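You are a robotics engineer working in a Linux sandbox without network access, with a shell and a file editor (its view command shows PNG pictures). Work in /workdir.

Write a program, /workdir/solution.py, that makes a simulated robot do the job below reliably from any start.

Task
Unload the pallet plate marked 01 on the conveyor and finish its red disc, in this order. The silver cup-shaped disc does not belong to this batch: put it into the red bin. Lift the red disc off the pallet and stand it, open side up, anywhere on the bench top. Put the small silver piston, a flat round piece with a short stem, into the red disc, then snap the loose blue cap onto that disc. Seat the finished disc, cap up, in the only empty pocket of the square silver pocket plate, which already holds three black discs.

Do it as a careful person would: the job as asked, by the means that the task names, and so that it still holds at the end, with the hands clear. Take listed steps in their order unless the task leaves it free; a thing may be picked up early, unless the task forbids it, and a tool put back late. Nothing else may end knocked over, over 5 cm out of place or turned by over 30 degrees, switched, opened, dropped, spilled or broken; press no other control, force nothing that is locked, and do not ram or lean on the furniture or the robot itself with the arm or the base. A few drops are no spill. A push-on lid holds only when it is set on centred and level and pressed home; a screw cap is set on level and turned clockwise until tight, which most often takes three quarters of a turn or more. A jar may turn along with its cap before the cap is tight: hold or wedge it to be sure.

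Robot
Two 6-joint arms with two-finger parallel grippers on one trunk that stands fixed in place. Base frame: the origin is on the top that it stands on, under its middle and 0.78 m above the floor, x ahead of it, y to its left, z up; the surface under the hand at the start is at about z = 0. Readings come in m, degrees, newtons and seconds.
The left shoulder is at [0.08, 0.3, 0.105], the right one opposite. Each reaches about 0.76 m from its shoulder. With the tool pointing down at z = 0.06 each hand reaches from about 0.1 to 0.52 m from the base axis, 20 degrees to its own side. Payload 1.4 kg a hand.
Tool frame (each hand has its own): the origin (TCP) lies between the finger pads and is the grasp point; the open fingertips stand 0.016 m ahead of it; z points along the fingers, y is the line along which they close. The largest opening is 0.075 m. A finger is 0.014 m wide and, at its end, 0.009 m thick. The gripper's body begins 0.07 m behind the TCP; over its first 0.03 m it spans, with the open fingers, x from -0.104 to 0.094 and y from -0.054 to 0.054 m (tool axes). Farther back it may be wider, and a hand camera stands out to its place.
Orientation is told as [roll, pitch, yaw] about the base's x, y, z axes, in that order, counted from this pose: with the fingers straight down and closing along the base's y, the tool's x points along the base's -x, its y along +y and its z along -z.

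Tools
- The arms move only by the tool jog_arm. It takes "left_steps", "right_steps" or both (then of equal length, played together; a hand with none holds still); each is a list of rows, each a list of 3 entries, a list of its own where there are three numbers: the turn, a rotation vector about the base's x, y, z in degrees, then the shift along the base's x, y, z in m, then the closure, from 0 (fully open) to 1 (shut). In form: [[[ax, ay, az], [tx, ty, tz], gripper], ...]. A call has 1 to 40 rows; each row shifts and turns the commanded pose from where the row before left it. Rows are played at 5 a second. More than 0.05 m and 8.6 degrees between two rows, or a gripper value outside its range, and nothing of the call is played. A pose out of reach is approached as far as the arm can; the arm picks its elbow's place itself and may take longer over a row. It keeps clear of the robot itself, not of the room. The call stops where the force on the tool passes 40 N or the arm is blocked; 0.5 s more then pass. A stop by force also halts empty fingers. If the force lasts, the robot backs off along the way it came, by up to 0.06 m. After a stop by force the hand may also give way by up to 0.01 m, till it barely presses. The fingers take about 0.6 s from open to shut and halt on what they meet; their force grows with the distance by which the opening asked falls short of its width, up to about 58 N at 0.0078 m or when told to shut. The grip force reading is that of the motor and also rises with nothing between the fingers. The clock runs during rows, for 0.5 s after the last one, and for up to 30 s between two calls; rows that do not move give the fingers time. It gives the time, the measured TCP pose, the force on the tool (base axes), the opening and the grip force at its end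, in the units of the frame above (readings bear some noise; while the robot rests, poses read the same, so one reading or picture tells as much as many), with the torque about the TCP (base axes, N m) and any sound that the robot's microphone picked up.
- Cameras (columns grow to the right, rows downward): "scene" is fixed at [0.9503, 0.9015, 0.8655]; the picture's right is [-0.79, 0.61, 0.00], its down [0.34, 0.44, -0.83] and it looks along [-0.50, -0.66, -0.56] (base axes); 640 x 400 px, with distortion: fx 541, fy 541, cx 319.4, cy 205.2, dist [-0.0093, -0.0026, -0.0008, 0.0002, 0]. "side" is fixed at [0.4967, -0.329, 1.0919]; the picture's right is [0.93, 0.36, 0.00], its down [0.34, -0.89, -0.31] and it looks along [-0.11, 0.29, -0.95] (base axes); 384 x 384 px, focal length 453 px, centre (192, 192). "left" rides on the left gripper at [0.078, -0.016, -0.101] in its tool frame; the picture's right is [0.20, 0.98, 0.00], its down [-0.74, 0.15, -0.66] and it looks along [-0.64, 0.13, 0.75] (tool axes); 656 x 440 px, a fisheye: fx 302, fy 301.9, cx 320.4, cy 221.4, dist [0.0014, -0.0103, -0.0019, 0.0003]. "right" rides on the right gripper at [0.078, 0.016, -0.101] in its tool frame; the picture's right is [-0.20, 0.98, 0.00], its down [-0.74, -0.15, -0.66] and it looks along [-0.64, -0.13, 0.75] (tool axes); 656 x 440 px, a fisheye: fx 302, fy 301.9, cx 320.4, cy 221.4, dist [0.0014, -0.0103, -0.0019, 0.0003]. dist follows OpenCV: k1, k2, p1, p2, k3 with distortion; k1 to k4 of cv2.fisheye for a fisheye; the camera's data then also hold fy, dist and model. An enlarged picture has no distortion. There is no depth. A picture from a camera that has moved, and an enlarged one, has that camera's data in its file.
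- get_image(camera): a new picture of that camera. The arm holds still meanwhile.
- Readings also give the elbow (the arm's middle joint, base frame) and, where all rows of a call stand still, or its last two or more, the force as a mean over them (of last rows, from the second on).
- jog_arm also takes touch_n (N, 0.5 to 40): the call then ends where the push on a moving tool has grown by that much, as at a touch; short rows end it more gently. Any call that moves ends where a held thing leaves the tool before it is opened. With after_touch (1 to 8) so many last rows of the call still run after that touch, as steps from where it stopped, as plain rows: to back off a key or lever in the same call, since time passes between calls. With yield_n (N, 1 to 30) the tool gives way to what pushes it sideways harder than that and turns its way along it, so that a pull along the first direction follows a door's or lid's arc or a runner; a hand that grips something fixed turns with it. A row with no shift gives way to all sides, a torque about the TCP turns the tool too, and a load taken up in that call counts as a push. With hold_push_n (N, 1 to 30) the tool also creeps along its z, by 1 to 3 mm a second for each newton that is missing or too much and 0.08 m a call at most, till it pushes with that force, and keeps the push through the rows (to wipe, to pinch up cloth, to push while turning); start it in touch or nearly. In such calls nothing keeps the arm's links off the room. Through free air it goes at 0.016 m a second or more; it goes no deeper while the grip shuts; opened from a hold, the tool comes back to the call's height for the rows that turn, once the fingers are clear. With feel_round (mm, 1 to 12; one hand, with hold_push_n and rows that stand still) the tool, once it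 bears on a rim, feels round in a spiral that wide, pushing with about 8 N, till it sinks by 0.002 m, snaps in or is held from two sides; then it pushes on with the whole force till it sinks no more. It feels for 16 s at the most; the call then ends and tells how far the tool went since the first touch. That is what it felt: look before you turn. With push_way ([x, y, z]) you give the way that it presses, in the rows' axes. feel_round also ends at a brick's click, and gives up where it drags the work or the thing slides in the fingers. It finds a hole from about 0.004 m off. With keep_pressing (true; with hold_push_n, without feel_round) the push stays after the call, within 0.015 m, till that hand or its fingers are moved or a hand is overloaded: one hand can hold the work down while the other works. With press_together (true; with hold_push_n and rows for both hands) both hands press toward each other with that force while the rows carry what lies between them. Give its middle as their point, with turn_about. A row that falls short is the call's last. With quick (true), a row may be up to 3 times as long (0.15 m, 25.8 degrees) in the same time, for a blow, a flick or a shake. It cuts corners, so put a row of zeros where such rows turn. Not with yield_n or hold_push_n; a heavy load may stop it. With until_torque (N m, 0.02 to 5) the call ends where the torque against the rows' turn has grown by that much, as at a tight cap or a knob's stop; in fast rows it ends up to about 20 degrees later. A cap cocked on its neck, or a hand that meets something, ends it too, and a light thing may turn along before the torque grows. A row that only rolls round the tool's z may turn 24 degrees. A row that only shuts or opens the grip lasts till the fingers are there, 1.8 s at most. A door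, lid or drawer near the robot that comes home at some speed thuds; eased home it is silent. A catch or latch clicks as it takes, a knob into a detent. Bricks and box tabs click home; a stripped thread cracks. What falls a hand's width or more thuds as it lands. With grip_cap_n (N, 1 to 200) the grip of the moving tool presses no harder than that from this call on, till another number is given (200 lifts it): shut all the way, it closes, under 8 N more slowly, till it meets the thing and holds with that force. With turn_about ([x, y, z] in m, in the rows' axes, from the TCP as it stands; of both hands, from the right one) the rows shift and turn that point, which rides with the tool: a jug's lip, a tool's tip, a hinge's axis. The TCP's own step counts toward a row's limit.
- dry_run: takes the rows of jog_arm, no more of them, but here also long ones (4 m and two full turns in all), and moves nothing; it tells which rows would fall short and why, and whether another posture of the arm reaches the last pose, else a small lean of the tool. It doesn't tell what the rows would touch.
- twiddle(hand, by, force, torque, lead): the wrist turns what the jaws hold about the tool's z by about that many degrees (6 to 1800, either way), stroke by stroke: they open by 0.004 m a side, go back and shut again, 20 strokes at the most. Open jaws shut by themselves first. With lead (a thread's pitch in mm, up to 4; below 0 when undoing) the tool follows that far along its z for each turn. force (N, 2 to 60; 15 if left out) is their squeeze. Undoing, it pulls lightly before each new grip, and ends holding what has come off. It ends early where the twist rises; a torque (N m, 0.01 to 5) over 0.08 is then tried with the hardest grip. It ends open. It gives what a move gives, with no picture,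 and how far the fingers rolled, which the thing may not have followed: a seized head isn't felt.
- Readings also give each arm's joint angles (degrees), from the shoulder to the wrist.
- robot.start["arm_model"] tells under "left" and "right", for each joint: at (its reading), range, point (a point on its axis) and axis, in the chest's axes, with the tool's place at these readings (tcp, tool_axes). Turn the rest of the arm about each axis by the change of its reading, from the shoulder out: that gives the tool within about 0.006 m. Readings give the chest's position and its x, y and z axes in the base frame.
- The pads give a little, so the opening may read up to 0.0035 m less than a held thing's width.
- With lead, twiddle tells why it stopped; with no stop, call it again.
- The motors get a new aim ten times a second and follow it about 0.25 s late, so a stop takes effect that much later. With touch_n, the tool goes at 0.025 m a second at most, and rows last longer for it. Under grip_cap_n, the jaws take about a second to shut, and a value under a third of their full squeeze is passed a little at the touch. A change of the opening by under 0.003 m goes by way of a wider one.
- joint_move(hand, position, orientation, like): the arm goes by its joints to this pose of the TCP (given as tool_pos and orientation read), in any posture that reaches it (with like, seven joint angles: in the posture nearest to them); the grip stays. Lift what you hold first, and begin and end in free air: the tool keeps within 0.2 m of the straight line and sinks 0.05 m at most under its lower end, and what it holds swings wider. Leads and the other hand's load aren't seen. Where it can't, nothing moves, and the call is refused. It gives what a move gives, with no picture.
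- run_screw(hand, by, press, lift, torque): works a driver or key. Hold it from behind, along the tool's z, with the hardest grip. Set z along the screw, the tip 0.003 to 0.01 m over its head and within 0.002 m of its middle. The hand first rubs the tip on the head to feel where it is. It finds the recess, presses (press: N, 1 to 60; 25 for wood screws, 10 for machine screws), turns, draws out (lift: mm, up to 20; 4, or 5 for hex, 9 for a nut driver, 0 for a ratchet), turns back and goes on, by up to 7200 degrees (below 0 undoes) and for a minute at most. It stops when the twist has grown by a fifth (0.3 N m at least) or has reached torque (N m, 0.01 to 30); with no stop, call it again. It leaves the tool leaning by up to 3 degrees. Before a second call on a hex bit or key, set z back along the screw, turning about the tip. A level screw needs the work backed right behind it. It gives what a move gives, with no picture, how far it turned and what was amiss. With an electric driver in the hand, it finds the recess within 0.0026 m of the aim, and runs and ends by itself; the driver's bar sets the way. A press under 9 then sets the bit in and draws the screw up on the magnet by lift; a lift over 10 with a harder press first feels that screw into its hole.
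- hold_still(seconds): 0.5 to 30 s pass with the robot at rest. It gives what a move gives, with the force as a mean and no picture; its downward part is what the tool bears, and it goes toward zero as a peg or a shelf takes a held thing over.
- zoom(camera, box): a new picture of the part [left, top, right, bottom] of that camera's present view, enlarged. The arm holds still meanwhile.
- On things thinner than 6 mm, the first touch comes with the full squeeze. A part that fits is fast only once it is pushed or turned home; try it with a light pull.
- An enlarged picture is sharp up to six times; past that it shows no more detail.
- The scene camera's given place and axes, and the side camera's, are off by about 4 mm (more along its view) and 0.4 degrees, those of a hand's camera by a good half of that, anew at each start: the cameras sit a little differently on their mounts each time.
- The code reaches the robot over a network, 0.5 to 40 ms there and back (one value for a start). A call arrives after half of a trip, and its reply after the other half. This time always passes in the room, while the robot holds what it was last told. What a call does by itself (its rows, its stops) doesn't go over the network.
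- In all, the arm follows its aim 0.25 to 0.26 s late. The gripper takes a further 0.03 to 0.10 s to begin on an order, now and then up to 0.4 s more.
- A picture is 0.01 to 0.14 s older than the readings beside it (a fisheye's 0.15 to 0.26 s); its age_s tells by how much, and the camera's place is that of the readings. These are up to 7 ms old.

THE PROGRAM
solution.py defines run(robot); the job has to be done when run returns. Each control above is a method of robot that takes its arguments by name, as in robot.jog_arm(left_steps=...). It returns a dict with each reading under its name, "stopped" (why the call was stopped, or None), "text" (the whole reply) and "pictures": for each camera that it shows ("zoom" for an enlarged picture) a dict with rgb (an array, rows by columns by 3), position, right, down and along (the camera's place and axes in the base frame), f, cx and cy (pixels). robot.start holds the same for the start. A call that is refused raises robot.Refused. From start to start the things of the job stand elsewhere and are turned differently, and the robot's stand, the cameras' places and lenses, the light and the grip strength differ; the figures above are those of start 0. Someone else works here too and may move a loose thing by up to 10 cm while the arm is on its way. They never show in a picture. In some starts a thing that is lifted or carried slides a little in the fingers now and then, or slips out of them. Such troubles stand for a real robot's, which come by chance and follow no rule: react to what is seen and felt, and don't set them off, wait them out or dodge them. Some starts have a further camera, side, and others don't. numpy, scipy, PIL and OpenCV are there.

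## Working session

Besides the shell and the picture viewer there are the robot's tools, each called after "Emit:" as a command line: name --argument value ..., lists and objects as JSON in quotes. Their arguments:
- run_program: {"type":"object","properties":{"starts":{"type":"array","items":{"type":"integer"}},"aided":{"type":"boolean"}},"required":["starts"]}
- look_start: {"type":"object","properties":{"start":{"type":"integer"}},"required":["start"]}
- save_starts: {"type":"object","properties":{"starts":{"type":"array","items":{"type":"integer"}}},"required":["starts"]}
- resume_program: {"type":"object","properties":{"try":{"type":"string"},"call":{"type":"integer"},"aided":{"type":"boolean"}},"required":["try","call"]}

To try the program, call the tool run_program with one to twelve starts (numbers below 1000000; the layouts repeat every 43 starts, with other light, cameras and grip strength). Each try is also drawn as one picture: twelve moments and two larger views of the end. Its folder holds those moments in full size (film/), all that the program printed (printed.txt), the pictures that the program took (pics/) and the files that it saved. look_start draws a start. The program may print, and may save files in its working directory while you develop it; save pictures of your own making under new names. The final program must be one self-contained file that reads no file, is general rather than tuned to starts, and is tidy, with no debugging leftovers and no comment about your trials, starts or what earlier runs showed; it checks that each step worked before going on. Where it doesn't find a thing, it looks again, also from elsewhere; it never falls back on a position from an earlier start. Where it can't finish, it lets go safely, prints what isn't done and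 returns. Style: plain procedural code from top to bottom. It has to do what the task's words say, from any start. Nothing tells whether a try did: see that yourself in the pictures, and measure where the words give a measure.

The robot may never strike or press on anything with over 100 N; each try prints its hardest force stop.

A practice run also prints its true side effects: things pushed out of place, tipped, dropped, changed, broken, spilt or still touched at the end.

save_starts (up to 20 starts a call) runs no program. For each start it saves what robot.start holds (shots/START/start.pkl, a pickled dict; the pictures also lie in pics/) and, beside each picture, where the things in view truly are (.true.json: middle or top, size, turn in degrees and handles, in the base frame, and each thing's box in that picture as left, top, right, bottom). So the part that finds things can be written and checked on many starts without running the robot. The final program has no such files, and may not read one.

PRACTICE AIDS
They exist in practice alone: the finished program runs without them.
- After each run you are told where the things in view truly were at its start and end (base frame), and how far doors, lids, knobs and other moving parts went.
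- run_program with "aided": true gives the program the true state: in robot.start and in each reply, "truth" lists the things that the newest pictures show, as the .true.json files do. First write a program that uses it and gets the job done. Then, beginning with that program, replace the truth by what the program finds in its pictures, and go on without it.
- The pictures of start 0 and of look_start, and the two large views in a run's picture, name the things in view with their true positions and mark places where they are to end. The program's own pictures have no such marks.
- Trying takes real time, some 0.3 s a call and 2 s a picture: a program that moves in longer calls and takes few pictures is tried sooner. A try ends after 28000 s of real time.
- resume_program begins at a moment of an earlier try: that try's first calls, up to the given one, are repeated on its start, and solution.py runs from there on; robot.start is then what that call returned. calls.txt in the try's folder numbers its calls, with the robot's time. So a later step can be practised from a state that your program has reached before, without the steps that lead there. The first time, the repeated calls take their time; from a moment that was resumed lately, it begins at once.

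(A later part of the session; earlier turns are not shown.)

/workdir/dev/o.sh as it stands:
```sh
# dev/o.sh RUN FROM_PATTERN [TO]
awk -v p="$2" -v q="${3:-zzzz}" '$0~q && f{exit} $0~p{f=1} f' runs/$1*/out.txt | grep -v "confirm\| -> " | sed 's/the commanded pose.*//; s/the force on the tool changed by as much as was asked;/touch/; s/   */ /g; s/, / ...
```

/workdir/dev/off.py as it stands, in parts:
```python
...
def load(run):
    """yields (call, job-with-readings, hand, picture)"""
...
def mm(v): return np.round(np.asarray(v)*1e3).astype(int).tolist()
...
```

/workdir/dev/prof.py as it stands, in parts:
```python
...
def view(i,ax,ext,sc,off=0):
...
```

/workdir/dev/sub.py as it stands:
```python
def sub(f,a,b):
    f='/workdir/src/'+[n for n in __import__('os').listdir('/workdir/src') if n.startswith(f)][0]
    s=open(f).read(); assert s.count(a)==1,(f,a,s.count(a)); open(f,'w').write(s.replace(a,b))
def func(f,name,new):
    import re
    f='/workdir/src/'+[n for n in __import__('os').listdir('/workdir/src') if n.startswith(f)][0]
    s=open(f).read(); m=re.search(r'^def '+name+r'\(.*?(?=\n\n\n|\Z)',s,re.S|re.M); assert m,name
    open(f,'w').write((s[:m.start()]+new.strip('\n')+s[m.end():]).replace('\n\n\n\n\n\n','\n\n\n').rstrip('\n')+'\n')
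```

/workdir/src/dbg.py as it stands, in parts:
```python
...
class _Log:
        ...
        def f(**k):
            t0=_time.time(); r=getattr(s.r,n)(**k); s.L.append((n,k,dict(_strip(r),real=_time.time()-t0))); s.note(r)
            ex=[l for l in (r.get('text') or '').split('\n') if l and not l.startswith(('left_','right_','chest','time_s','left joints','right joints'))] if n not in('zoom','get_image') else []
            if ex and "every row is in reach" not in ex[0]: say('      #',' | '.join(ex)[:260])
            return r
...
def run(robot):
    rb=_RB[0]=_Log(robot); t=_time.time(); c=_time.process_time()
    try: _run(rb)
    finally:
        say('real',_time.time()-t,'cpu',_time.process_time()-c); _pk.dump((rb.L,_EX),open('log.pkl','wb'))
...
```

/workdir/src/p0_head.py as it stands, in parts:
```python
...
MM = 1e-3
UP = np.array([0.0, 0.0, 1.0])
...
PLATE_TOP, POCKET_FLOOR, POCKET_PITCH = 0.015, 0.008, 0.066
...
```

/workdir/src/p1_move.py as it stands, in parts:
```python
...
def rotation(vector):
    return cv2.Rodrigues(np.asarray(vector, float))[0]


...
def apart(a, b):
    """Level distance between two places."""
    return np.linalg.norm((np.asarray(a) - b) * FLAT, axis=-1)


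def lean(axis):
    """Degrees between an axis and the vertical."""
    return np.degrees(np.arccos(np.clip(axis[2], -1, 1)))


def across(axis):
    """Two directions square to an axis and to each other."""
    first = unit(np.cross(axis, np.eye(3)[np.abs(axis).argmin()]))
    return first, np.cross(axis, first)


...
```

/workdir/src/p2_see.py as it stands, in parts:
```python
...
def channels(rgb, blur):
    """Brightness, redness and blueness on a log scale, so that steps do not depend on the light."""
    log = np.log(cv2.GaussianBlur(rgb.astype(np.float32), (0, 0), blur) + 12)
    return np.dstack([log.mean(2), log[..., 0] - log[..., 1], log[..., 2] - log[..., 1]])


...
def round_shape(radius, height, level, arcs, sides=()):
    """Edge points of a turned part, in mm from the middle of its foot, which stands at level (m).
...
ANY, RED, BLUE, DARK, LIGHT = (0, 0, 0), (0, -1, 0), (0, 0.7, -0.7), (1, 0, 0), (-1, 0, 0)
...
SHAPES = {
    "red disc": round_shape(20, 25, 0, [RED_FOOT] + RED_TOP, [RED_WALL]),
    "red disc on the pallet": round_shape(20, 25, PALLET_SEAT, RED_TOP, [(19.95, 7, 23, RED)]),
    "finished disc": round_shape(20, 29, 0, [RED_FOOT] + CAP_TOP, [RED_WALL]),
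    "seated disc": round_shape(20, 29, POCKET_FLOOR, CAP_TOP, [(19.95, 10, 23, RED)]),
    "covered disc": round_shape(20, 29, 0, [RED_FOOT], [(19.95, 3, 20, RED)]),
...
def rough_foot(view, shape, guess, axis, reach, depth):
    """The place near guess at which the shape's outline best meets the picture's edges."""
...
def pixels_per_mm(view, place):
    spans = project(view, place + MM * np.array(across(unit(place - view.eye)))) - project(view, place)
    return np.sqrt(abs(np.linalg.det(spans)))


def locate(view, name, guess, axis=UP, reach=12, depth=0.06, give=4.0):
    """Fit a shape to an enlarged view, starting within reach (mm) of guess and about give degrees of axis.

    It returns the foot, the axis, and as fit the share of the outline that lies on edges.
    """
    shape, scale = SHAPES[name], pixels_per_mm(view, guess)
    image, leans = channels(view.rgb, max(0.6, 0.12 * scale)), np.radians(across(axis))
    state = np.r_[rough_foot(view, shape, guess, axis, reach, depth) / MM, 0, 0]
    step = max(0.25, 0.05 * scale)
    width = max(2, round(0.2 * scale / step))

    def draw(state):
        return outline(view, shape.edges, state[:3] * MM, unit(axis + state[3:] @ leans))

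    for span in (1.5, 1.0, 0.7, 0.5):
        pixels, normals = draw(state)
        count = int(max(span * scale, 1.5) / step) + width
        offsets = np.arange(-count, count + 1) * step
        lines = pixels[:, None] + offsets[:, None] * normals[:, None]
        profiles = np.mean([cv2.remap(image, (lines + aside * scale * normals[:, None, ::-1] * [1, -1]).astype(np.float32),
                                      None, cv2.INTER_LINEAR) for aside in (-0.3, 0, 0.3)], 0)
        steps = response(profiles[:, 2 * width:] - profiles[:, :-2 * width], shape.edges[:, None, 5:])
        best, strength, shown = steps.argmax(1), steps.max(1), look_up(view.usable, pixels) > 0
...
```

Emit:
run_program --starts '[0,3,1,36,20,27]' --aided true

```text
start 0: the program ran to its end; ended at 290 s after 211 calls; force stops 0; side effects: none; picture: runs/024_start0/film.png
truly, at the start (base frame, m): disc middle [0.564, -0.015, 0.161], turned 0.0 degrees; rejects bin middle [0.306, -0.375, 0.025], turned 162.0 degrees; disc middle [0.564, 0.111, 0.161], turned 0.0 degrees; work bench top [0.225, 0.4, 0.0], turned 0.0 degrees; piston middle [0.416, 0.05, 0.008], turned 5.0 degrees; silver plate second pocket top [0.347, -0.049, 0.008], turned 0.0 degrees; conveyor stop button middle [0.432, 0.399, 0.06], slid to -0.0 (shut 0.0, open 0.004); emergency stop middle [0.49, 0.399, 0.081], slid to 0.0 (shut 0.0, open 0.008); conveyor start button middle [0.432, 0.438, 0.06], slid to -0.0 (shut 0.0, open 0.004); belt speed dial middle [0.441, 0.485, 0.064], turned to 0.0 degrees (shut -45.0, open 45.0); cap middle [0.25, -0.242, 0.004], turned 0.0 degrees; disc middle [0.413, -0.115, 0.019], turned 0.0 degrees; disc middle [0.347, -0.115, 0.019], turned 0.0 degrees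; parts scale middle [0.588, -0.35, 0.009], turned 0.0 degrees; pocket plate middle [0.38, -0.082, 0.008], turned 0.0 degrees; destination switch middle [0.443, 0.553, 0.064], turned to -45.0 degrees (shut -45.0, open 45.0)
truly, at the end (base frame, m): disc middle [0.291, -0.372, 0.016], turned -47.0 degrees; rejects bin middle [0.306, -0.375, 0.025], turned 162.0 degrees; disc middle [0.348, -0.05, 0.021], turned -58.0 degrees; work bench top [0.225, 0.4, 0.0], turned 0.0 degrees; piston middle [0.347, -0.05, 0.021], turned -29.0 degrees; silver plate second pocket top [0.347, -0.049, 0.008], turned 0.0 degrees; disc tray middle [0.265, 0.55, 0.008], turned 0.0 degrees; conveyor start button middle [0.432, 0.438, 0.06], slid to -0.0 (shut 0.0, open 0.004); conveyor stop button middle [0.432, 0.399, 0.06], slid to -0.0 (shut 0.0, open 0.004); belt speed dial middle [0.441, 0.485, 0.064], turned to 0.0 degrees (shut -45.0, open 45.0); destination switch middle [0.443, 0.553, 0.064], turned to -45.0 degrees (shut -45.0, open 45.0); emergency stop middle [0.49, 0.399, 0.081], slid to 0.0 (shut 0.0, open 0.008); main switch middle [0.496, 0.553, 0.064], turned to 90.0 degrees (shut 0.0, open 90.0); pallet gate middle [0.471, 0.65, 0.135], slid to 0.0 (shut 0.0, open 0.024); disc middle [0.347, -0.115, 0.019], turned 0.0 degrees; disc middle [0.413, -0.115, 0.019], turned 0.0 degrees
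truly, parts that move: conveyor stop button slides from 0 (shut) to 4 (open) mm: -0 at the start, -0 to -0 on the way, -0 at the end; emergency stop slides from 0 (shut) to 8 (open) mm: 0 at the start, 0 to 0 on the way, 0 at the end; conveyor start button slides from 0 (shut) to 4 (open) mm: -0 at the start, -0 to -0 on the way, -0 at the end; belt speed dial turns from -45 (shut) to 45 (open) degrees: 0 at the start, 0 to 0 on the way, 0 at the end; destination switch turns from -45 (shut) to 45 (open) degrees: -45 at the start, -45 to -45 on the way, -45 at the end; main switch turns from 0 (shut) to 90 (open) degrees: 90 at the start, 90 to 90 on the way, 90 at the end; pallet gate slides from 0 (shut) to 24 (open) mm: 0 at the start, 0 to 0 on the way, 0 at the end; measure button slides from 0 (shut) to 4 (open) mm: -0 at the start, -0 to -0 on the way, -0 at the end

start 3: the program ran to its end; ended at 211 s after 169 calls; force stops 12, the hardest at 63 N; side effects: none; picture: runs/024_start3/film.png
truly, at the start (base frame, m): disc middle [0.564, -0.165, 0.161], turned 0.0 degrees; rejects bin middle [0.567, -0.34, 0.025], turned 0.0 degrees; disc middle [0.564, -0.039, 0.161], turned 0.0 degrees; work bench top [0.225, 0.25, 0.0], turned 0.0 degrees; piston middle [0.414, 0.201, 0.008], turned 81.0 degrees; silver plate second pocket top [0.544, -0.027, 0.008], turned 0.0 degrees; conveyor start button middle [0.432, 0.288, 0.06], slid to -0.0 (shut 0.0, open 0.004); belt speed dial middle [0.441, 0.335, 0.064], turned to 0.0 degrees (shut -45.0, open 45.0); conveyor stop button middle [0.432, 0.249, 0.06], slid to -0.0 (shut 0.0, open 0.004); emergency stop middle [0.49, 0.249, 0.081], slid to 0.0 (shut 0.0, open 0.008); destination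 switch middle [0.443, 0.403, 0.064], turned to -45.0 degrees (shut -45.0, open 45.0); cap middle [0.447, -0.22, 0.004], turned 0.0 degrees; main switch middle [0.496, 0.403, 0.064], turned to 90.0 degrees (shut 0.0, open 90.0); disc tray middle [0.265, 0.4, 0.008], turned 0.0 degrees; pallet gate middle [0.471, 0.5, 0.135], slid to 0.0 (shut 0.0, open 0.024); disc middle [0.544, -0.093, 0.019], turned 0.0 degrees
truly, at the end (base frame, m): disc middle [0.559, -0.353, 0.016], turned -39.0 degrees; rejects bin middle [0.567, -0.347, 0.025], turned -2.0 degrees; disc middle [0.281, -0.097, 0.013], turned 36.0 degrees; work bench top [0.225, 0.25, 0.0], turned 0.0 degrees; piston middle [0.414, 0.201, 0.008], turned 81.0 degrees; silver plate second pocket top [0.544, -0.027, 0.008], turned 0.0 degrees; disc tray middle [0.265, 0.4, 0.008], turned 0.0 degrees; pallet gate middle [0.471, 0.5, 0.135], slid to 0.0 (shut 0.0, open 0.024); destination switch middle [0.443, 0.403, 0.064], turned to -45.0 degrees (shut -45.0, open 45.0); measure button middle [0.336, 0.61, 0.027], slid to -0.0 (shut 0.0, open 0.004); belt speed dial middle [0.441, 0.335, 0.064], turned to 0.0 degrees (shut -45.0, open 45.0); conveyor start button middle [0.432, 0.288, 0.06], slid to -0.0 (shut 0.0, open 0.004); main switch middle [0.496, 0.403, 0.064], turned to 90.0 degrees (shut 0.0, open 90.0); conveyor stop button middle [0.432, 0.249, 0.06], slid to -0.0 (shut 0.0, open 0.004); emergency stop middle [0.49, 0.249, 0.081], slid to 0.0 (shut 0.0, open 0.008); cap middle [0.447, -0.22, 0.004], turned 0.0 degrees
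truly, parts that move: conveyor start button slides from 0 (shut) to 4 (open) mm: -0 at the start, -0 to -0 on the way, -0 at the end; belt speed dial turns from -45 (shut) to 45 (open) degrees: 0 at the start, 0 to 0 on the way, 0 at the end; conveyor stop button slides from 0 (shut) to 4 (open) mm: -0 at the start, -0 to -0 on the way, -0 at the end; emergency stop slides from 0 (shut) to 8 (open) mm: 0 at the start, 0 to 0 on the way, 0 at the end; destination switch turns from -45 (shut) to 45 (open) degrees: -45 at the start, -45 to -45 on the way, -45 at the end; main switch turns from 0 (shut) to 90 (open) degrees: 90 at the start, 90 to 90 on the way, 90 at the end; pallet gate slides from 0 (shut) to 24 (open) mm: 0 at the start, 0 to 0 on the way, 0 at the end; measure button slides from 0 (shut) to 4 (open) mm: -0 at the start, -0 to -0 on the way, -0 at the end
Not done: put the piston into the red disc
Not done: snap the loose cap onto the red disc
Not done: seat the finished disc in the empty pocket

start 1: the program ran to its end; ended at 356 s after 258 calls; force stops 3, the hardest at 46 N; side effects: none; picture: runs/024_start1/film.png
truly, at the start (base frame, m): disc middle [0.564, -0.015, 0.161], turned 0.0 degrees; rejects bin middle [0.479, -0.17, 0.025], turned 171.0 degrees; disc middle [0.564, 0.111, 0.161], turned 0.0 degrees; work bench top [0.225, 0.4, 0.0], turned 0.0 degrees; piston middle [0.404, 0.262, 0.008], turned -87.0 degrees; silver plate second pocket top [0.53, 0.123, 0.008], turned 0.0 degrees; conveyor stop button middle [0.432, 0.399, 0.06], slid to -0.0 (shut 0.0, open 0.004); emergency stop middle [0.49, 0.399, 0.081], slid to 0.0 (shut 0.0, open 0.008); conveyor start button middle [0.432, 0.438, 0.06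], slid to -0.0 (shut 0.0, open 0.004); belt speed dial middle [0.441, 0.485, 0.064], turned to 0.0 degrees (shut -45.0, open 45.0); parts scale middle [0.588, -0.35, 0.009], turned 0.0 degrees; cap middle [0.433, -0.07, 0.004], turned 0.0 degrees; destination switch middle [0.443, 0.553, 0.064], turned to -45.0 degrees (shut -45.0, open 45.0); main switch middle [0.496, 0.553, 0.064], turned to 90.0 degrees (shut 0.0, open 90.0); cap middle [0.596, 0.123, 0.031], turned 0.0 degrees; parts scale tare button middle [0.64, -0.412, 0.019], slid to -0.0 (shut 0.0, open 0.002)
truly, at the end (base frame, m): disc middle [0.469, -0.171, 0.016], turned -12.0 degrees; rejects bin middle [0.479, -0.17, 0.025], turned 171.0 degrees; disc middle [0.532, 0.123, 0.021], turned 13.0 degrees; work bench top [0.225, 0.4, 0.0], turned 0.0 degrees; piston middle [0.532, 0.123, 0.021], turned -81.0 degrees; silver plate second pocket top [0.53, 0.123, 0.008], turned 0.0 degrees; disc tray middle [0.265, 0.55, 0.008], turned 0.0 degrees; conveyor start button middle [0.432, 0.438, 0.06], slid to -0.0 (shut 0.0, open 0.004); conveyor stop button middle [0.432, 0.399, 0.06], slid to -0.0 (shut 0.0, open 0.004); belt speed dial middle [0.441, 0.485, 0.064], turned to 0.0 degrees (shut -45.0, open 45.0); emergency stop middle [0.49, 0.399, 0.081], slid to 0.0 (shut 0.0, open 0.008); measure button middle [0.336, 0.76, 0.027], slid to -0.0 (shut 0.0, open 0.004); parts scale middle [0.588, -0.35, 0.009], turned 0.0 degrees
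truly, parts that move: conveyor stop button slides from 0 (shut) to 4 (open) mm: -0 at the start, -0 to -0 on the way, -0 at the end; emergency stop slides from 0 (shut) to 8 (open) mm: 0 at the start, 0 to 0 on the way, 0 at the end; conveyor start button slides from 0 (shut) to 4 (open) mm: -0 at the start, -0 to -0 on the way, -0 at the end; belt speed dial turns from -45 (shut) to 45 (open) degrees: 0 at the start, 0 to 0 on the way, 0 at the end; destination switch turns from -45 (shut) to 45 (open) degrees: -45 at the start, -45 to -45 on the way, -45 at the end; main switch turns from 0 (shut) to 90 (open) degrees: 90 at the start, 90 to 90 on the way, 90 at the end; parts scale tare button slides from 0 (shut) to 2 (open) mm: -0 at the start, -0 to -0 on the way, -0 at the end; pallet gate slides from 0 (shut) to 24 (open) mm: 0 at the start, 0 to 0 on the way, 0 at the end

start 36: the program ran to its end; ended at 341 s after 236 calls; force stops 0; side effects: none; picture: runs/024_start36/film.png
truly, at the start (base frame, m): disc middle [0.564, -0.065, 0.161], turned 0.0 degrees; rejects bin middle [0.547, -0.24, 0.025], turned 0.0 degrees; disc middle [0.564, 0.061, 0.161], turned 0.0 degrees; work bench top [0.225, 0.35, 0.0], turned 0.0 degrees; piston middle [0.458, 0.097, 0.008], turned -166.0 degrees; silver plate second pocket top [0.524, 0.073, 0.008], turned 0.0 degrees; conveyor stop button middle [0.432, 0.349, 0.06], slid to -0.0 (shut 0.0, open 0.004); emergency stop middle [0.49, 0.349, 0.081], slid to 0.0 (shut 0.0, open 0.008); conveyor start button middle [0.432, 0.388, 0.06], slid to -0.0 (shut 0.0, open 0.004); belt speed dial middle [0.441, 0.435, 0.064], turned to 0.0 degrees (shut -45.0, open 45.0); destination switch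 middle [0.443, 0.503, 0.064], turned to -45.0 degrees (shut -45.0, open 45.0); cap middle [0.427, -0.12, 0.004], turned 0.0 degrees; main switch middle [0.496, 0.503, 0.064], turned to 90.0 degrees (shut 0.0, open 90.0); parts scale middle [0.588, -0.4, 0.009], turned 0.0 degrees; disc tray middle [0.265, 0.5, 0.008], turned 0.0 degrees; cap middle [0.59, 0.073, 0.031], turned 0.0 degrees
truly, at the end (base frame, m): disc middle [0.508, -0.242, 0.016], turned -17.0 degrees; rejects bin middle [0.547, -0.24, 0.025], turned 0.0 degrees; disc middle [0.525, 0.071, 0.021], turned 60.0 degrees; work bench top [0.225, 0.35, 0.0], turned 0.0 degrees; piston middle [0.524, 0.072, 0.021], turned -172.0 degrees; silver plate second pocket top [0.524, 0.073, 0.008], turned 0.0 degrees; disc tray middle [0.265, 0.5, 0.008], turned 0.0 degrees; belt speed dial middle [0.441, 0.435, 0.064], turned to 0.0 degrees (shut -45.0, open 45.0); conveyor start button middle [0.432, 0.388, 0.06], slid to -0.0 (shut 0.0, open 0.004); destination switch middle [0.443, 0.503, 0.064], turned to -45.0 degrees (shut -45.0, open 45.0); conveyor stop button middle [0.432, 0.349, 0.06], slid to -0.0 (shut 0.0, open 0.004); pallet gate middle [0.471, 0.6, 0.135], slid to 0.0 (shut 0.0, open 0.024); emergency stop middle [0.49, 0.349, 0.081], slid to 0.0 (shut 0.0, open 0.008); main switch middle [0.496, 0.503, 0.064], turned to 90.0 degrees (shut 0.0, open 90.0); measure button middle [0.336, 0.71, 0.027], slid to -0.0 (shut 0.0, open 0.004); parts scale middle [0.588, -0.4, 0.009], turned 0.0 degrees
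truly, parts that move: conveyor stop button slides from 0 (shut) to 4 (open) mm: -0 at the start, -0 to -0 on the way, -0 at the end; emergency stop slides from 0 (shut) to 8 (open) mm: 0 at the start, 0 to 0 on the way, 0 at the end; conveyor start button slides from 0 (shut) to 4 (open) mm: -0 at the start, -0 to -0 on the way, -0 at the end; belt speed dial turns from -45 (shut) to 45 (open) degrees: 0 at the start, 0 to 0 on the way, 0 at the end; destination switch turns from -45 (shut) to 45 (open) degrees: -45 at the start, -45 to -45 on the way, -45 at the end; main switch turns from 0 (shut) to 90 (open) degrees: 90 at the start, 90 to 90 on the way, 90 at the end; pallet gate slides from 0 (shut) to 24 (open) mm: 0 at the start, 0 to 0 on the way, 0 at the end; measure button slides from 0 (shut) to 4 (open) mm: -0 at the start, -0 to -0 on the way, -0 at the end

start 20: the program ran to its end; ended at 447 s after 339 calls; force stops 0; side effects: none; picture: runs/024_start20/film.png
truly, at the start (base frame, m): disc middle [0.564, -0.065, 0.161], turned 0.0 degrees; rejects bin middle [0.28, -0.295, 0.025], turned -26.0 degrees; disc middle [0.564, 0.061, 0.161], turned 0.0 degrees; work bench top [0.225, 0.35, 0.0], turned 0.0 degrees; piston middle [0.116, 0.122, 0.008], turned 100.0 degrees; silver plate second pocket top [0.213, 0.073, 0.008], turned 0.0 degrees; conveyor stop button middle [0.432, 0.349, 0.06], slid to -0.0 (shut 0.0, open 0.004); emergency stop middle [0.49, 0.349, 0.081], slid to 0.0 (shut 0.0, open 0.008); conveyor start button middle [0.432, 0.388, 0.06], slid to -0.0 (shut 0.0, open 0.004); belt speed dial middle [0.441, 0.435, 0.064], turned to 0.0 degrees (shut -45.0, open 45.0); destination switch middle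 [0.443, 0.503, 0.064], turned to -45.0 degrees (shut -45.0, open 45.0); main switch middle [0.496, 0.503, 0.064], turned to 90.0 degrees (shut 0.0, open 90.0); parts scale middle [0.588, -0.4, 0.009], turned 0.0 degrees; cap middle [0.279, 0.073, 0.031], turned 0.0 degrees; disc tray middle [0.265, 0.5, 0.008], turned 0.0 degrees; disc middle [0.279, 0.073, 0.019], turned 0.0 degrees
truly, at the end (base frame, m): disc middle [0.276, -0.302, 0.016], turned 10.0 degrees; rejects bin middle [0.28, -0.295, 0.025], turned -26.0 degrees; disc middle [0.408, -0.012, 0.013], turned -6.0 degrees; work bench top [0.225, 0.35, 0.0], turned 0.0 degrees; piston middle [0.408, -0.011, 0.013], turned 54.0 degrees; silver plate second pocket top [0.213, 0.073, 0.008], turned 0.0 degrees; disc tray middle [0.265, 0.5, 0.008], turned 0.0 degrees; belt speed dial middle [0.441, 0.435, 0.064], turned to 0.0 degrees (shut -45.0, open 45.0); conveyor start button middle [0.432, 0.388, 0.06], slid to -0.0 (shut 0.0, open 0.004); destination switch middle [0.443, 0.503, 0.064], turned to -45.0 degrees (shut -45.0, open 45.0); conveyor stop button middle [0.432, 0.349, 0.06], slid to -0.0 (shut 0.0, open 0.004); pallet gate middle [0.471, 0.6, 0.135], slid to 0.0 (shut 0.0, open 0.024); emergency stop middle [0.49, 0.349, 0.081], slid to 0.0 (shut 0.0, open 0.008); main switch middle [0.496, 0.503, 0.064], turned to 90.0 degrees (shut 0.0, open 90.0); measure button middle [0.336, 0.71, 0.027], slid to -0.0 (shut 0.0, open 0.004); cap middle [0.279, 0.073, 0.031], turned 0.0 degrees
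truly, parts that move: conveyor stop button slides from 0 (shut) to 4 (open) mm: -0 at the start, -0 to -0 on the way, -0 at the end; emergency stop slides from 0 (shut) to 8 (open) mm: 0 at the start, 0 to 0 on the way, 0 at the end; conveyor start button slides from 0 (shut) to 4 (open) mm: -0 at the start, -0 to -0 on the way, -0 at the end; belt speed dial turns from -45 (shut) to 45 (open) degrees: 0 at the start, 0 to 0 on the way, 0 at the end; destination switch turns from -45 (shut) to 45 (open) degrees: -45 at the start, -45 to -45 on the way, -45 at the end; main switch turns from 0 (shut) to 90 (open) degrees: 90 at the start, 90 to 90 on the way, 90 at the end; pallet gate slides from 0 (shut) to 24 (open) mm: 0 at the start, 0 to 0 on the way, 0 at the end; measure button slides from 0 (shut) to 4 (open) mm: -0 at the start, -0 to -0 on the way, -0 at the end
Not done: seat the finished disc in the empty pocket

start 27: the program ran to its end; ended at 37 s after 33 calls; force stops 0; side effects: none; picture: runs/024_start27/film.png
truly, at the start (base frame, m): disc middle [0.564, -0.365, 0.161], turned 0.0 degrees; rejects bin middle [0.186, -0.616, 0.025], turned -124.0 degrees; disc middle [0.564, -0.239, 0.161], turned 0.0 degrees; work bench top [0.225, 0.05, 0.0], turned 0.0 degrees; piston middle [0.221, -0.058, 0.008], turned 180.0 degrees; silver plate second pocket top [0.289, -0.227, 0.008], turned 0.0 degrees; pallet gate middle [0.471, 0.3, 0.135], slid to 0.0 (shut 0.0, open 0.024); destination switch middle [0.443, 0.203, 0.064], turned to -45.0 degrees (shut -45.0, open 45.0); main switch middle [0.496, 0.203, 0.064], turned to 90.0 degrees (shut 0.0, open 90.0); measure button middle [0.336, 0.41, 0.027], slid to -0.0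 (shut 0.0, open 0.004); cap middle [0.192, -0.42, 0.004], turned 0.0 degrees; belt speed dial middle [0.441, 0.135, 0.064], turned to 0.0 degrees (shut -45.0, open 45.0); disc tray middle [0.265, 0.2, 0.008], turned 0.0 degrees; conveyor start button middle [0.432, 0.088, 0.06], slid to -0.0 (shut 0.0, open 0.004); conveyor stop button middle [0.432, 0.049, 0.06], slid to -0.0 (shut 0.0, open 0.004); emergency stop middle [0.49, 0.049, 0.081], slid to 0.0 (shut 0.0, open 0.008)
truly, at the end (base frame, m): disc middle [0.564, -0.365, 0.161], turned 0.0 degrees; rejects bin middle [0.186, -0.616, 0.025], turned -124.0 degrees; disc middle [0.564, -0.239, 0.161], turned 0.0 degrees; work bench top [0.225, 0.05, 0.0], turned 0.0 degrees; piston middle [0.221, -0.058, 0.008], turned 180.0 degrees; silver plate second pocket top [0.289, -0.227, 0.008], turned 0.0 degrees; cap middle [0.192, -0.42, 0.004], turned 0.0 degrees; measure button middle [0.336, 0.41, 0.027], slid to -0.0 (shut 0.0, open 0.004); press ram middle [0.4, 0.6, 0.195], slid to 0.0 (shut 0.0, open 0.066); disc middle [0.289, -0.293, 0.019], turned 0.0 degrees; press lever middle [0.435, 0.555, 0.32], turned to -0.0 degrees (shut 0.0, open 90.0); disc middle [0.355, -0.293, 0.019], turned 0.0 degrees; pocket plate middle [0.322, -0.26, 0.008], turned 0.0 degrees; pallet gate middle [0.471, 0.3, 0.135], slid to 0.0 (shut 0.0, open 0.024); cap middle [0.355, -0.227, 0.031], turned 0.0 degrees; disc middle [0.355, -0.227, 0.019], turned 0.0 degrees
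truly, parts that move: pallet gate slides from 0 (shut) to 24 (open) mm: 0 at the start, 0 to 0 on the way, 0 at the end; destination switch turns from -45 (shut) to 45 (open) degrees: -45 at the start, -45 to -45 on the way, -45 at the end; main switch turns from 0 (shut) to 90 (open) degrees: 90 at the start, 90 to 90 on the way, 90 at the end; measure button slides from 0 (shut) to 4 (open) mm: -0 at the start, -0 to -0 on the way, -0 at the end; belt speed dial turns from -45 (shut) to 45 (open) degrees: 0 at the start, 0 to 0 on the way, 0 at the end; conveyor start button slides from 0 (shut) to 4 (open) mm: -0 at the start, -0 to -0 on the way, -0 at the end; conveyor stop button slides from 0 (shut) to 4 (open) mm: -0 at the start, -0 to -0 on the way, -0 at the end; emergency stop slides from 0 (shut) to 8 (open) mm: 0 at the start, 0 to 0 on the way, 0 at the end
Not done: put the silver disc into the red bin
Not done: stand the red disc on the bench
Not done: put the piston into the red disc
Not done: snap the loose cap onto the red disc
Not done: seat the finished disc in the empty pocket
```

```bash
cd /workdir; python dev/sum.py 024
```

```text
024_start0 14:DISCARD 38:risk1.0 45:STAND down 72:INSERT tip10 137:SNAP cap5.5F pressT 178:SEAT pk[0.2,0.3,-1.1] | 211 calls 674s
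024_start1 12:DISCARD 37:risk1.0 44:STAND down 69:INSERT tip7 98:STOP(the force on the tool passed i) 106:SNAP 108:risk1.2 113:risk4.3 114:risk2.0 down cap6.1F pressT 194:SEAT 202:risk1.0 207:risk1.0 217:risk0.9 226:STOP(the force on the tool passed i) 229:STOP(the force on the tool passed i) pk[13.7,-4.2,37.7] pk[-1.0,-3.1,11.3] pk[0.7,0.1,-0.7] | 258 calls 799s
024_start20 13:DISCARD 33:thud 33:LOST-silver 33:DISCARD 64:STAND 79:LOST-red 79:STAND 88:INSERT 99:INSERT tip9 166:SNAP cap6.0T 207:SEAT down 248:SEAT down 285:SEAT pk[0.2,0.1,5.0] down | 339 calls 1127s
024_start27 31:DISCARD 31:DISCARD 31:DISCARD | 33 calls 113s
024_start3 10:DISCARD 36:risk0.8 43:STAND 55:thud 55:LOST-red 55:STAND 65:INSERT 73:risk2.2 78:risk1.0 82:STOP(the force on the tool passed i) 83:STOP(the force on the tool passed i) 84:STOP(the force on the tool passed i) 85:STOP(the force on the tool passed i) 86:STOP(the force on the tool passed i) 87:STOP(the force on the tool passed i) 97:missed 100:INSERT 107:risk2.2 112:risk1.0 116:STOP(the force on the tool passed i) 117:STOP(the force on the tool passed i) 118:STOP(the force on the tool passed i) 119:STOP(the force on the tool passed i) 120:STOP(the force on the tool passed i) 121:STOP(the force on the tool passed i) 131:missed 134:INSERT 141:risk2.2 165:missed | 169 calls 462s
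024_start36 11:DISCARD 36:risk1.0 43:STAND down 66:INSERT tip9 108:SNAP 110:risk0.9 down 146:SNAP cap3.4F pressT 195:SEAT 200:risk1.1 202:risk1.3 208:risk1.3 218:risk1.3 pk[2.1,-1.1,-0.8] | 236 calls 752s
```

```bash
cd /workdir; cut -c1-220 runs/024_start27/out.txt | tail -32; sh dev/o.sh 024_start20 "^207" | head -60
```

```text
5      -> [568.2, -235.8, 149.3] offset [0.0, 0.1, 0.0, 0.1, -0.4, 0.9, -0.1]
5 confirm right pocket None []
5 confirm right cap None [(0.24, [348.0, -229.0, 38.0])]
6    fit r cap 0.883 [354.7, -223.0, 29.8] ax [0.0, -0.3] d [6.6, 5.7, -8.3] err [0, 4, 3] 0
8 confirm left pocket None [(0.58, [527.0, 341.0, 8.0]), (0.51, [569.0, 352.0, 8.0])]
9    fit l pocket 0.316 [533.9, 346.3, 4.9] ax [1.9, 0.1] d [7.3, 5.4, -3.1] err [245, 573, -3] None
10    fit l pocket 0.189 [503.3, 346.6, 49.5] ax [9.6, 1.1] d [-65.7, -5.5, 41.5] err [214, 574, 42] None
10 confirm left cap None [(0.96, [347.0, -254.0, 2.0]), (0.0, [357.0, 431.0, 0.0])]
11    fit l cap 0.714 [336.3, -224.2, 18.4] ax [3.5, 2.5] d [-10.8, 29.8, 16.3] err [-19, 3, -9] 0
12    fit l cap 0.87 [504.7, 567.1, -214.0] ax [4.8, 2.0] d [147.5, 136.4, -214.0] err [150, 794, -241] 0
13 confirm right pocket None [(0.69, [282.0, -230.0, 8.0]), (0.52, [556.0, 72.0, 8.0])]
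14    fit r pocket 0.8 [277.4, -228.7, 19.3] ax [2.8, 2.1] d [-4.8, 1.0, 11.3] err [-12, -2, 11] None
14    empty [-0.02, 0.0, 0.0]
14      -> [277.4, -228.7, 19.3] offset [0.0, 0.1, 0.0, 0.1, -0.4, 0.9, -0.1]
14 confirm right cap None [(0.28, [340.0, -230.0, 36.0])]
15    fit r cap 0.974 [349.5, -228.1, 25.0] ax [1.5, -0.3] d [9.0, 1.6, -11.2] err [-6, -1, -2] 0
17 confirm left cap None []
18 confirm right cap None [(0.38, [340.0, -233.0, 31.0])]
19    fit r cap 0.974 [349.4, -233.5, 21.6] ax [1.9, 0.1] d [9.5, -0.3, -9.3] err [-6, -6, -5] 0
21 confirm left cap None [(0.52, [338.0, -217.0, 24.0]), (0.0, [372.0, 442.0, 0.0])]
22    fit l cap 0.883 [341.1, -212.7, 26.1] ax [1.4, -0.9] d [3.3, 4.0, 1.8] err [-14, 14, -1] 0
23    fit l cap 0.974 [506.2, 575.9, -166.2] ax [-7.2, -10.2] d [134.5, 134.1, -166.2] err [151, 803, -193] 0
24 confirm right cap None [(0.17, [342.0, -229.0, 41.0])]
25    fit r cap 0.974 [352.0, -224.2, 27.9] ax [0.9, -0.1] d [10.3, 5.3, -13.5] err [-3, 3, 1] 0
27 confirm left cap None []
28 confirm right cap None []
30 confirm left cap None []
31 confirm right cap None []
31 ===== discard_silver_disc
31 ===== discard_silver_disc
31 ===== discard_silver_disc
33 real 112.502 cpu 10.383
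207 ===== seat_disc
208 plan right 15 [0] 0.083 
211 fit r pocket 0.832 [218.8,77.1,16.2] ax [1.3,0.5] d [-0.7,-4.1,8.2] err [6,4,8] None
211 empty [-0.15,-0.01,0.01]
212 plan right 10 [0] 0.167 
214 plan right 10 [0,0] 0.183 
217 fit r finished disc 0.964 [334.6,-129.1,-0.8] ax [0.2,0.3] d [1.2,1.0,-7.6] err [10,3,-1] 0
219 plan right 10 [0,0] 0.184 
222 fit r finished disc 0.971 [334.4,-128.6,-0.8] ax [0.3,0.3] d [-0.8,-0.2,-0.5] err [9,3,-1] 0
225 gripped finished disc 0.038 [4.0,-0.0,27.0]
228 plan right 10 [0] 0.118 
231 fit r pocket 0.932 [219.4,78.4,18.0] ax [-0.7,-0.1] d [-0.6,-3.3,10.0] err [6,5,10] None
231 empty [-0.04,-0.0,0.01]
233 fit r held finished disc 0.944 [222.4,75.6,55.6] ax [-0.2,0.5] d [4.0,-0.5,0.3] err [7,8,4] 1
233 fit r pocket 0.885 [219.5,81.0,13.0] ax [-0.5,-1.6] d [0.1,2.5,-5.0] err [6,8,5] None
233 empty [-0.27,0.0,0.01]
233 line up [2.9,-5.4,42.5] lean 0.0
235 fit r held finished disc 0.954 [220.1,79.6,49.0] ax [-0.1,0.5] d [-0.0,-0.0,0.0] err [5,9,4] 1
235 fit r pocket 0.881 [217.7,82.1,12.9] ax [-0.6,-1.6] d [-1.8,1.1,-0.1] err [5,9,5] None
235 empty [-0.33,0.0,0.01]
235 line up [2.4,-2.5,36.1] lean 0.0
237 fit r held finished disc 0.954 [217.4,80.4,48.9] ax [-0.0,0.5] d [-0.0,-0.0,0.0] err [5,8,4] 1
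237 fit r pocket 0.82 [217.0,79.6,11.9] ax [3.3,6.6] d [-0.7,-2.4,-1.0] err [4,7,4] None
238 spot [228.0,-124.0,0.0]
240 spot [236.0,-104.0,0.0]
242 fit r held finished disc 0.963 [239.0,-107.9,76.7] ax [0.2,0.4] d [0.2,0.1,-0.2] err [9,6,1] 0
244 # stopped in row 15 (right hand): touch 
244 set down [236.3,-103.7,0.4]
247 fit r finished disc 0.978 [235.7,-104.6,1.1] ax [0.2,-0.0] d [-0.3,-0.6,1.1] err [9,7,1] 0
248 ===== seat_disc
249 plan right 15 [0] 0.089 
252 fit r pocket 0.779 [218.5,79.4,16.0] ax [1.4,-0.4] d [-0.8,-4.2,8.0] err [6,6,8] None
252 empty [-0.14,-0.01,0.01]
253 plan right 15 [-15] 0.182 
255 plan right 15 [0,0] 0.141 
258 fit r finished disc 0.971 [235.9,-105.9,0.3] ax [0.1,0.0] d [1.7,2.1,-6.8] err [9,6,0] 0
260 plan right 15 [0,0] 0.141 
263 fit r finished disc 0.986 [236.7,-105.9,0.5] ax [0.2,0.2] d [0.6,0.1,0.4] err [10,6,1] 0
266 gripped finished disc 0.038 [5.5,-0.0,27.4]
269 plan right 15 [0] 0.088 
272 fit r pocket 0.86 [219.5,78.9,16.4] ax [1.3,-0.3] d [-0.3,-3.4,8.4] err [7,6,8] None
272 empty [-0.04,-0.01,0.0]
274 fit r held finished disc 0.954 [222.3,76.6,54.7] ax [0.1,0.3] d [3.8,-0.9,0.1] err [7,9,3] 1
274 fit r pocket 0.897 [219.9,79.1,11.6] ax [1.8,6.4] d [0.4,0.2,-4.8] err [7,6,4] None
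275 spot [368.0,-124.0,0.0]
277 spot [368.0,-124.0,0.0]
279 fit r held finished disc 0.972 [369.5,-128.3,78.0] ax [-0.2,0.1] d [0.1,0.0,-0.1] err [11,3,0] 0
281 # stopped in row 17 (right hand): touch 
281 set down [368.3,-123.6,-0.5]
284 fit r finished disc 0.986 [368.0,-123.7,0.3] ax [-0.0,0.2] d [-0.0,0.3,0.3] err [11,5,0] 0
285 ===== seat_disc
286 plan right 15 [0] 0.099 
289 fit r pocket 0.842 [220.3,81.5,12.5] ax [-0.4,-1.4] d [-4.0,-1.3,4.5] err [7,9,5] None
289 empty [-0.1,-0.01,0.01]
290 plan right 10 [0] 0.205 
292 plan right 15 [0,0] 0.16 
295 fit r finished disc 0.978 [368.7,-123.9,-0.6] ax [-0.1,0.1] d [2.3,1.4,-7.1] err [12,5,-1] 0
297 plan right 15 [0,0] 0.16 
300 fit r finished disc 0.978 [368.8,-124.4,-1.4] ax [0.2,0.2] d [0.3,-0.7,-1.2] err [12,5,-1] 0
303 gripped finished disc 0.038 [4.5,-0.0,27.1]
```

```bash
cd /workdir; cut -c1-220 runs/024_start27/out.txt | head -12; python dev/ov.py 024_start27 4,13,18,24,28,31 3 0.7; cp tmp/a.png tmp/b.png; python dev/ov.py 024_start20 211,231,233,237,274,289 3 0.7
```

```text
2 confirm left red disc on the pallet None []
2 confirm left bin None [(0.71, [176.0, -532.0, 0.0])]
2 confirm left pocket None []
2 confirm left cap None []
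2 confirm left piston None [(0.69, [218.0, -27.0, 0.0]), (0.63, [282.0, -298.0, 0.0]), (0.59, [170.0, -331.0, 0.0])]
3    fit l piston 0.841 [219.0, -38.1, -8.5] ax [1.6, -4.3] d [1.4, -11.3, -8.5] err [-2, 20, -9] 0
3      -> [223.4, -48.0, 0.1] offset [0.0, -0.4, 0.0, -0.4, -0.9, -0.3, 0.0]
4 confirm right red disc on the pallet None [(0.97, [583.0, -228.0, 150.0])]
5    fit r red disc on the pallet 0.852 [568.3, -231.6, 154.4] ax [0.6, -1.3] d [-14.6, -3.8, 4.1] err [4, 7, 5] 0
5      -> [568.2, -235.8, 149.3] offset [0.0, 0.1, 0.0, 0.1, -0.4, 0.9, -0.1]
5 confirm right pocket None []
5 confirm right cap None [(0.24, [348.0, -229.0, 38.0])]
6
6
```

View /workdir/tmp/b.png

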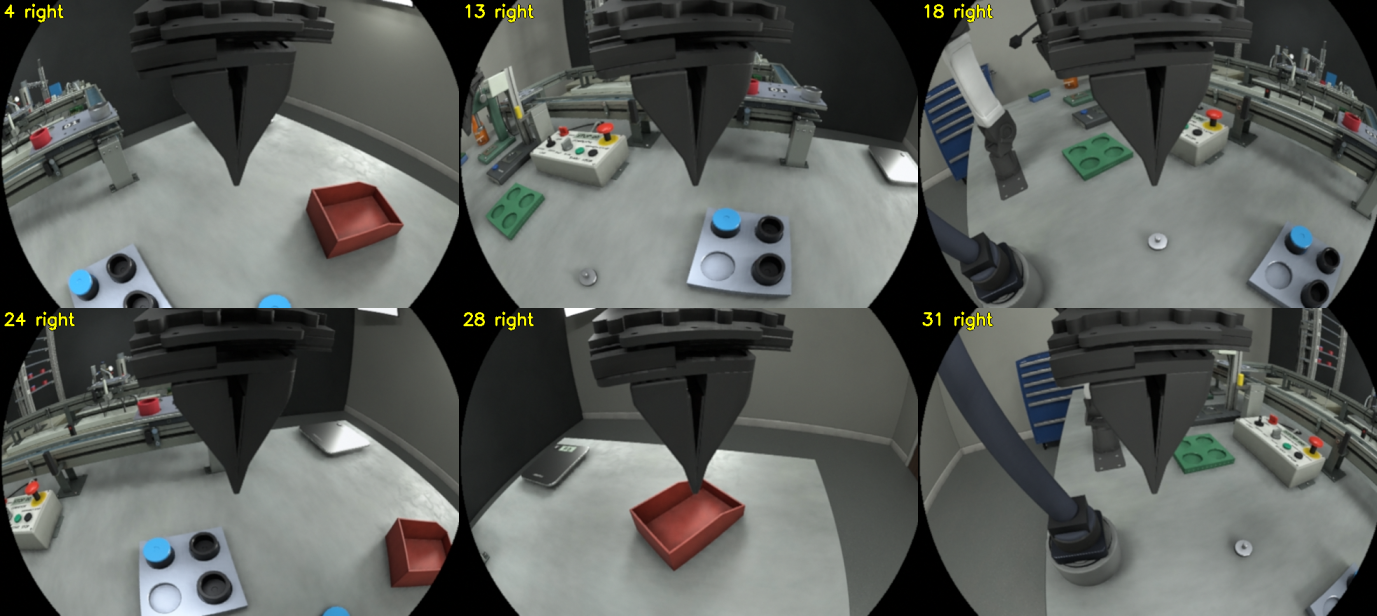

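View /workdir/tmp/a.png

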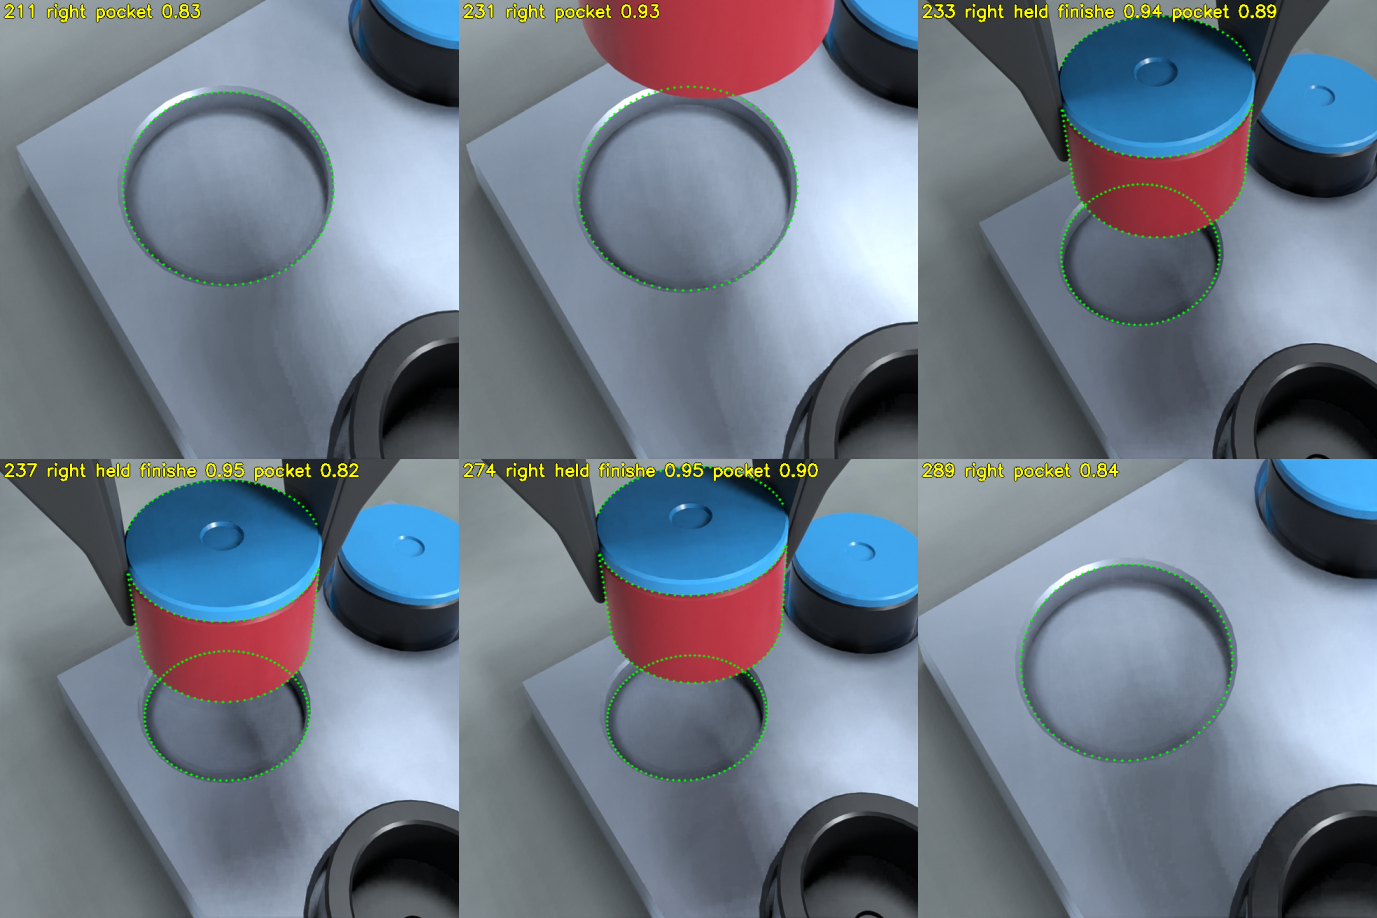

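```bash
cd /workdir; python - <<'E'
exec(open('/workdir/dev/sub.py').read())
s=open('src/p2_see.py').read()
a=s.index('def locate'); b=s.index('    step = max(0.25, 0.05 * scale)')
s=s[:a]+'''def locate(view, name, guess, axis=UP, reach=12, depth=0.06, give=4.0):
    """Fit a shape to an enlarged view, starting within reach (mm) of guess and about give degrees of axis.

    It returns the foot, the axis, and as fit the share of the outline that lies on edges.
    """
    shape = SHAPES[name]
    return polish(view, shape, rough_foot(view, shape, guess, axis, reach, depth), axis, give, (1.5, 1.0, 0.7, 0.5))


def polish(view, shape, guess, axis, give, spans):
    """Pull a shape's outline onto the strongest edges, within each of spans (mm) in turn."""
    scale = pixels_per_mm(view, guess)
    image, leans = channels(view.rgb, max(0.6, 0.12 * scale)), np.radians(across(axis))
    state = np.r_[guess / MM, 0, 0]
'''+s[b:]
s=s.replace('for span in (1.5, 1.0, 0.7, 0.5):','for span in spans:')
open('src/p2_see.py','w').write(s)
E
cat > dev/t7.py <<'E'
exec(open('/workdir/dev/off.py').read())
import multiprocessing as mp
Ro,Ri,zi=[float(x) for x in sys.argv[1:4]]
RIM=round_shape(22,7,POCKET_FLOOR,[(Ro,7,45,315,0,ANY),(Ri,zi,-180,176,0,ANY),(Ri,0,115,245,0,ANY)])
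def one(run):
    job,views,L,EX=load(run); V={v.call:v for v in views}; res=[]
    for c,t,p in EX:
        if p['label']!='pocket' or p['fit']<.6: continue
        v=V[c]; T=v.truth; pk=[np.array(t['top']) for t in T or [] if 'second pocket' in t['name']]
        if not pk: continue
        pk=pk[0]; e=[x for cc,_,x in EX if cc==c and x['label']=='held finished disc']
        up=v.axes@p['up']; R=rotation(np.cross(up,UP)); v.axes=R@v.axes
        v.usable=np.unpackbits(p['usable'])[:v.usable.size].reshape(v.usable.shape)
        if not e or e[0]['fit']<.93: continue
        e=e[0]; d=min((np.array(t['centre']) for t in T if t['name']=='disc'),key=lambda p:apart(p,pk))
        if d[2]<.045: continue
        v.eye=d-v.axes@(e['foot']+.0125*e['axis'])
        s=locate(v,'pocket',v.eye+v.axes@p['foot'],give=1,reach=4)
        mid=s.foot+.006*UP
        F=[polish(v,RIM,s.foot+k*(mid-v.eye),UP,1,(.7,.6,.5)) for k in (-.05,-.025,0,.025,.05)]
        b=max(F,key=lambda f:f.fit)
        res.append((f"{run[14:]} {c} one {s.fit:.2f} {mm(s.foot-pk)} | {b.fit:.2f} {mm(b.foot-pk)} {lean(b.axis):.0f} | "+' '.join(f'{f.fit:.2f}/{(f.foot-pk)[2]*1e3:.0f}' for f in F),s.foot-pk,b.foot-pk))
    return res
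R=sum(mp.Pool(2).map(one,[r for r in sorted(glob.glob('/workdir/runs/02[24]*'))+['/workdir/runs/018_start9']]),[])
for r in R: print(r[0])
for k in (1,2): print((np.sqrt(np.mean([r[k]**2 for r in R],0))*1e3).round(1),(np.mean([r[k] for r in R],0)*1e3).round(1))
E
python dev/t7.py 22.5 21 5.5
```

```text
022_start0 247 one 0.86 [0, 0, 1] | 0.59 [-1, -1, 2] 0 | 0.46/4 0.59/2 0.56/2 0.47/-6 0.50/-6
022_start0 292 one 0.95 [0, -1, 1] | 0.68 [-1, -1, 2] 0 | 0.60/3 0.68/2 0.66/2 0.49/-6 0.54/-6
022_start0 366 one 0.95 [-1, -1, 2] | 0.67 [-2, -1, 3] 1 | 0.67/3 0.66/3 0.65/3 0.45/-6 0.46/-6
022_start5 209 one 0.98 [0, 0, 0] | 0.70 [-1, 0, 1] 1 | 0.55/3 0.70/1 0.67/1 0.50/-7 0.56/-7
024_start0 204 one 0.97 [0, -1, 1] | 0.75 [-1, -2, 2] 0 | 0.64/4 0.73/3 0.75/2 0.63/-7 0.54/-6
024_start20 233 one 0.84 [-1, -2, 0] | 0.58 [1, 1, -6] 6 | 0.33/5 0.33/2 0.42/-1 0.44/-5 0.58/-6
024_start20 235 one 0.76 [0, 0, -4] | 0.48 [2, 4, -12] 4 | 0.35/-0 0.40/-1 0.37/-2 0.45/-8 0.48/-12
024_start20 237 one 0.71 [-2, -1, 3] | 0.54 [-1, 0, 0] 3 | 0.33/6 0.44/6 0.53/2 0.54/-0 0.50/-5
024_start20 274 one 0.87 [0, -2, 0] | 0.46 [-1, -3, 1] 5 | 0.25/4 0.36/1 0.46/1 0.39/-4 0.45/-6
024_start20 311 one 0.97 [-1, 1, 1] | 0.64 [-1, 0, 3] 2 | 0.64/3 0.62/3 0.64/1 0.49/-7 0.48/-6
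024_start20 313 one 0.76 [0, 0, 0] | 0.67 [-1, -1, 0] 1 | 0.48/4 0.64/1 0.67/0 0.59/-5 0.54/-6
024_start20 315 one 0.74 [-1, -1, 1] | 0.49 [1, 2, -6] 5 | 0.29/4 0.46/3 0.45/2 0.45/-4 0.49/-6
024_start20 325 one 0.83 [-1, -2, 0] | 0.54 [-2, -3, 3] 4 | 0.32/3 0.54/3 0.50/1 0.45/-4 0.49/-6
018_start9 168 one 0.97 [-1, 0, 1] | 0.79 [-2, 0, 3] 2 | 0.78/3 0.79/3 0.72/2 0.68/-6 0.57/-6
[0.7 1.1 1.5] [-0.5 -0.7  0.5]
[1.4 1.9 4.4] [-0.6 -0.2 -0.2]
```

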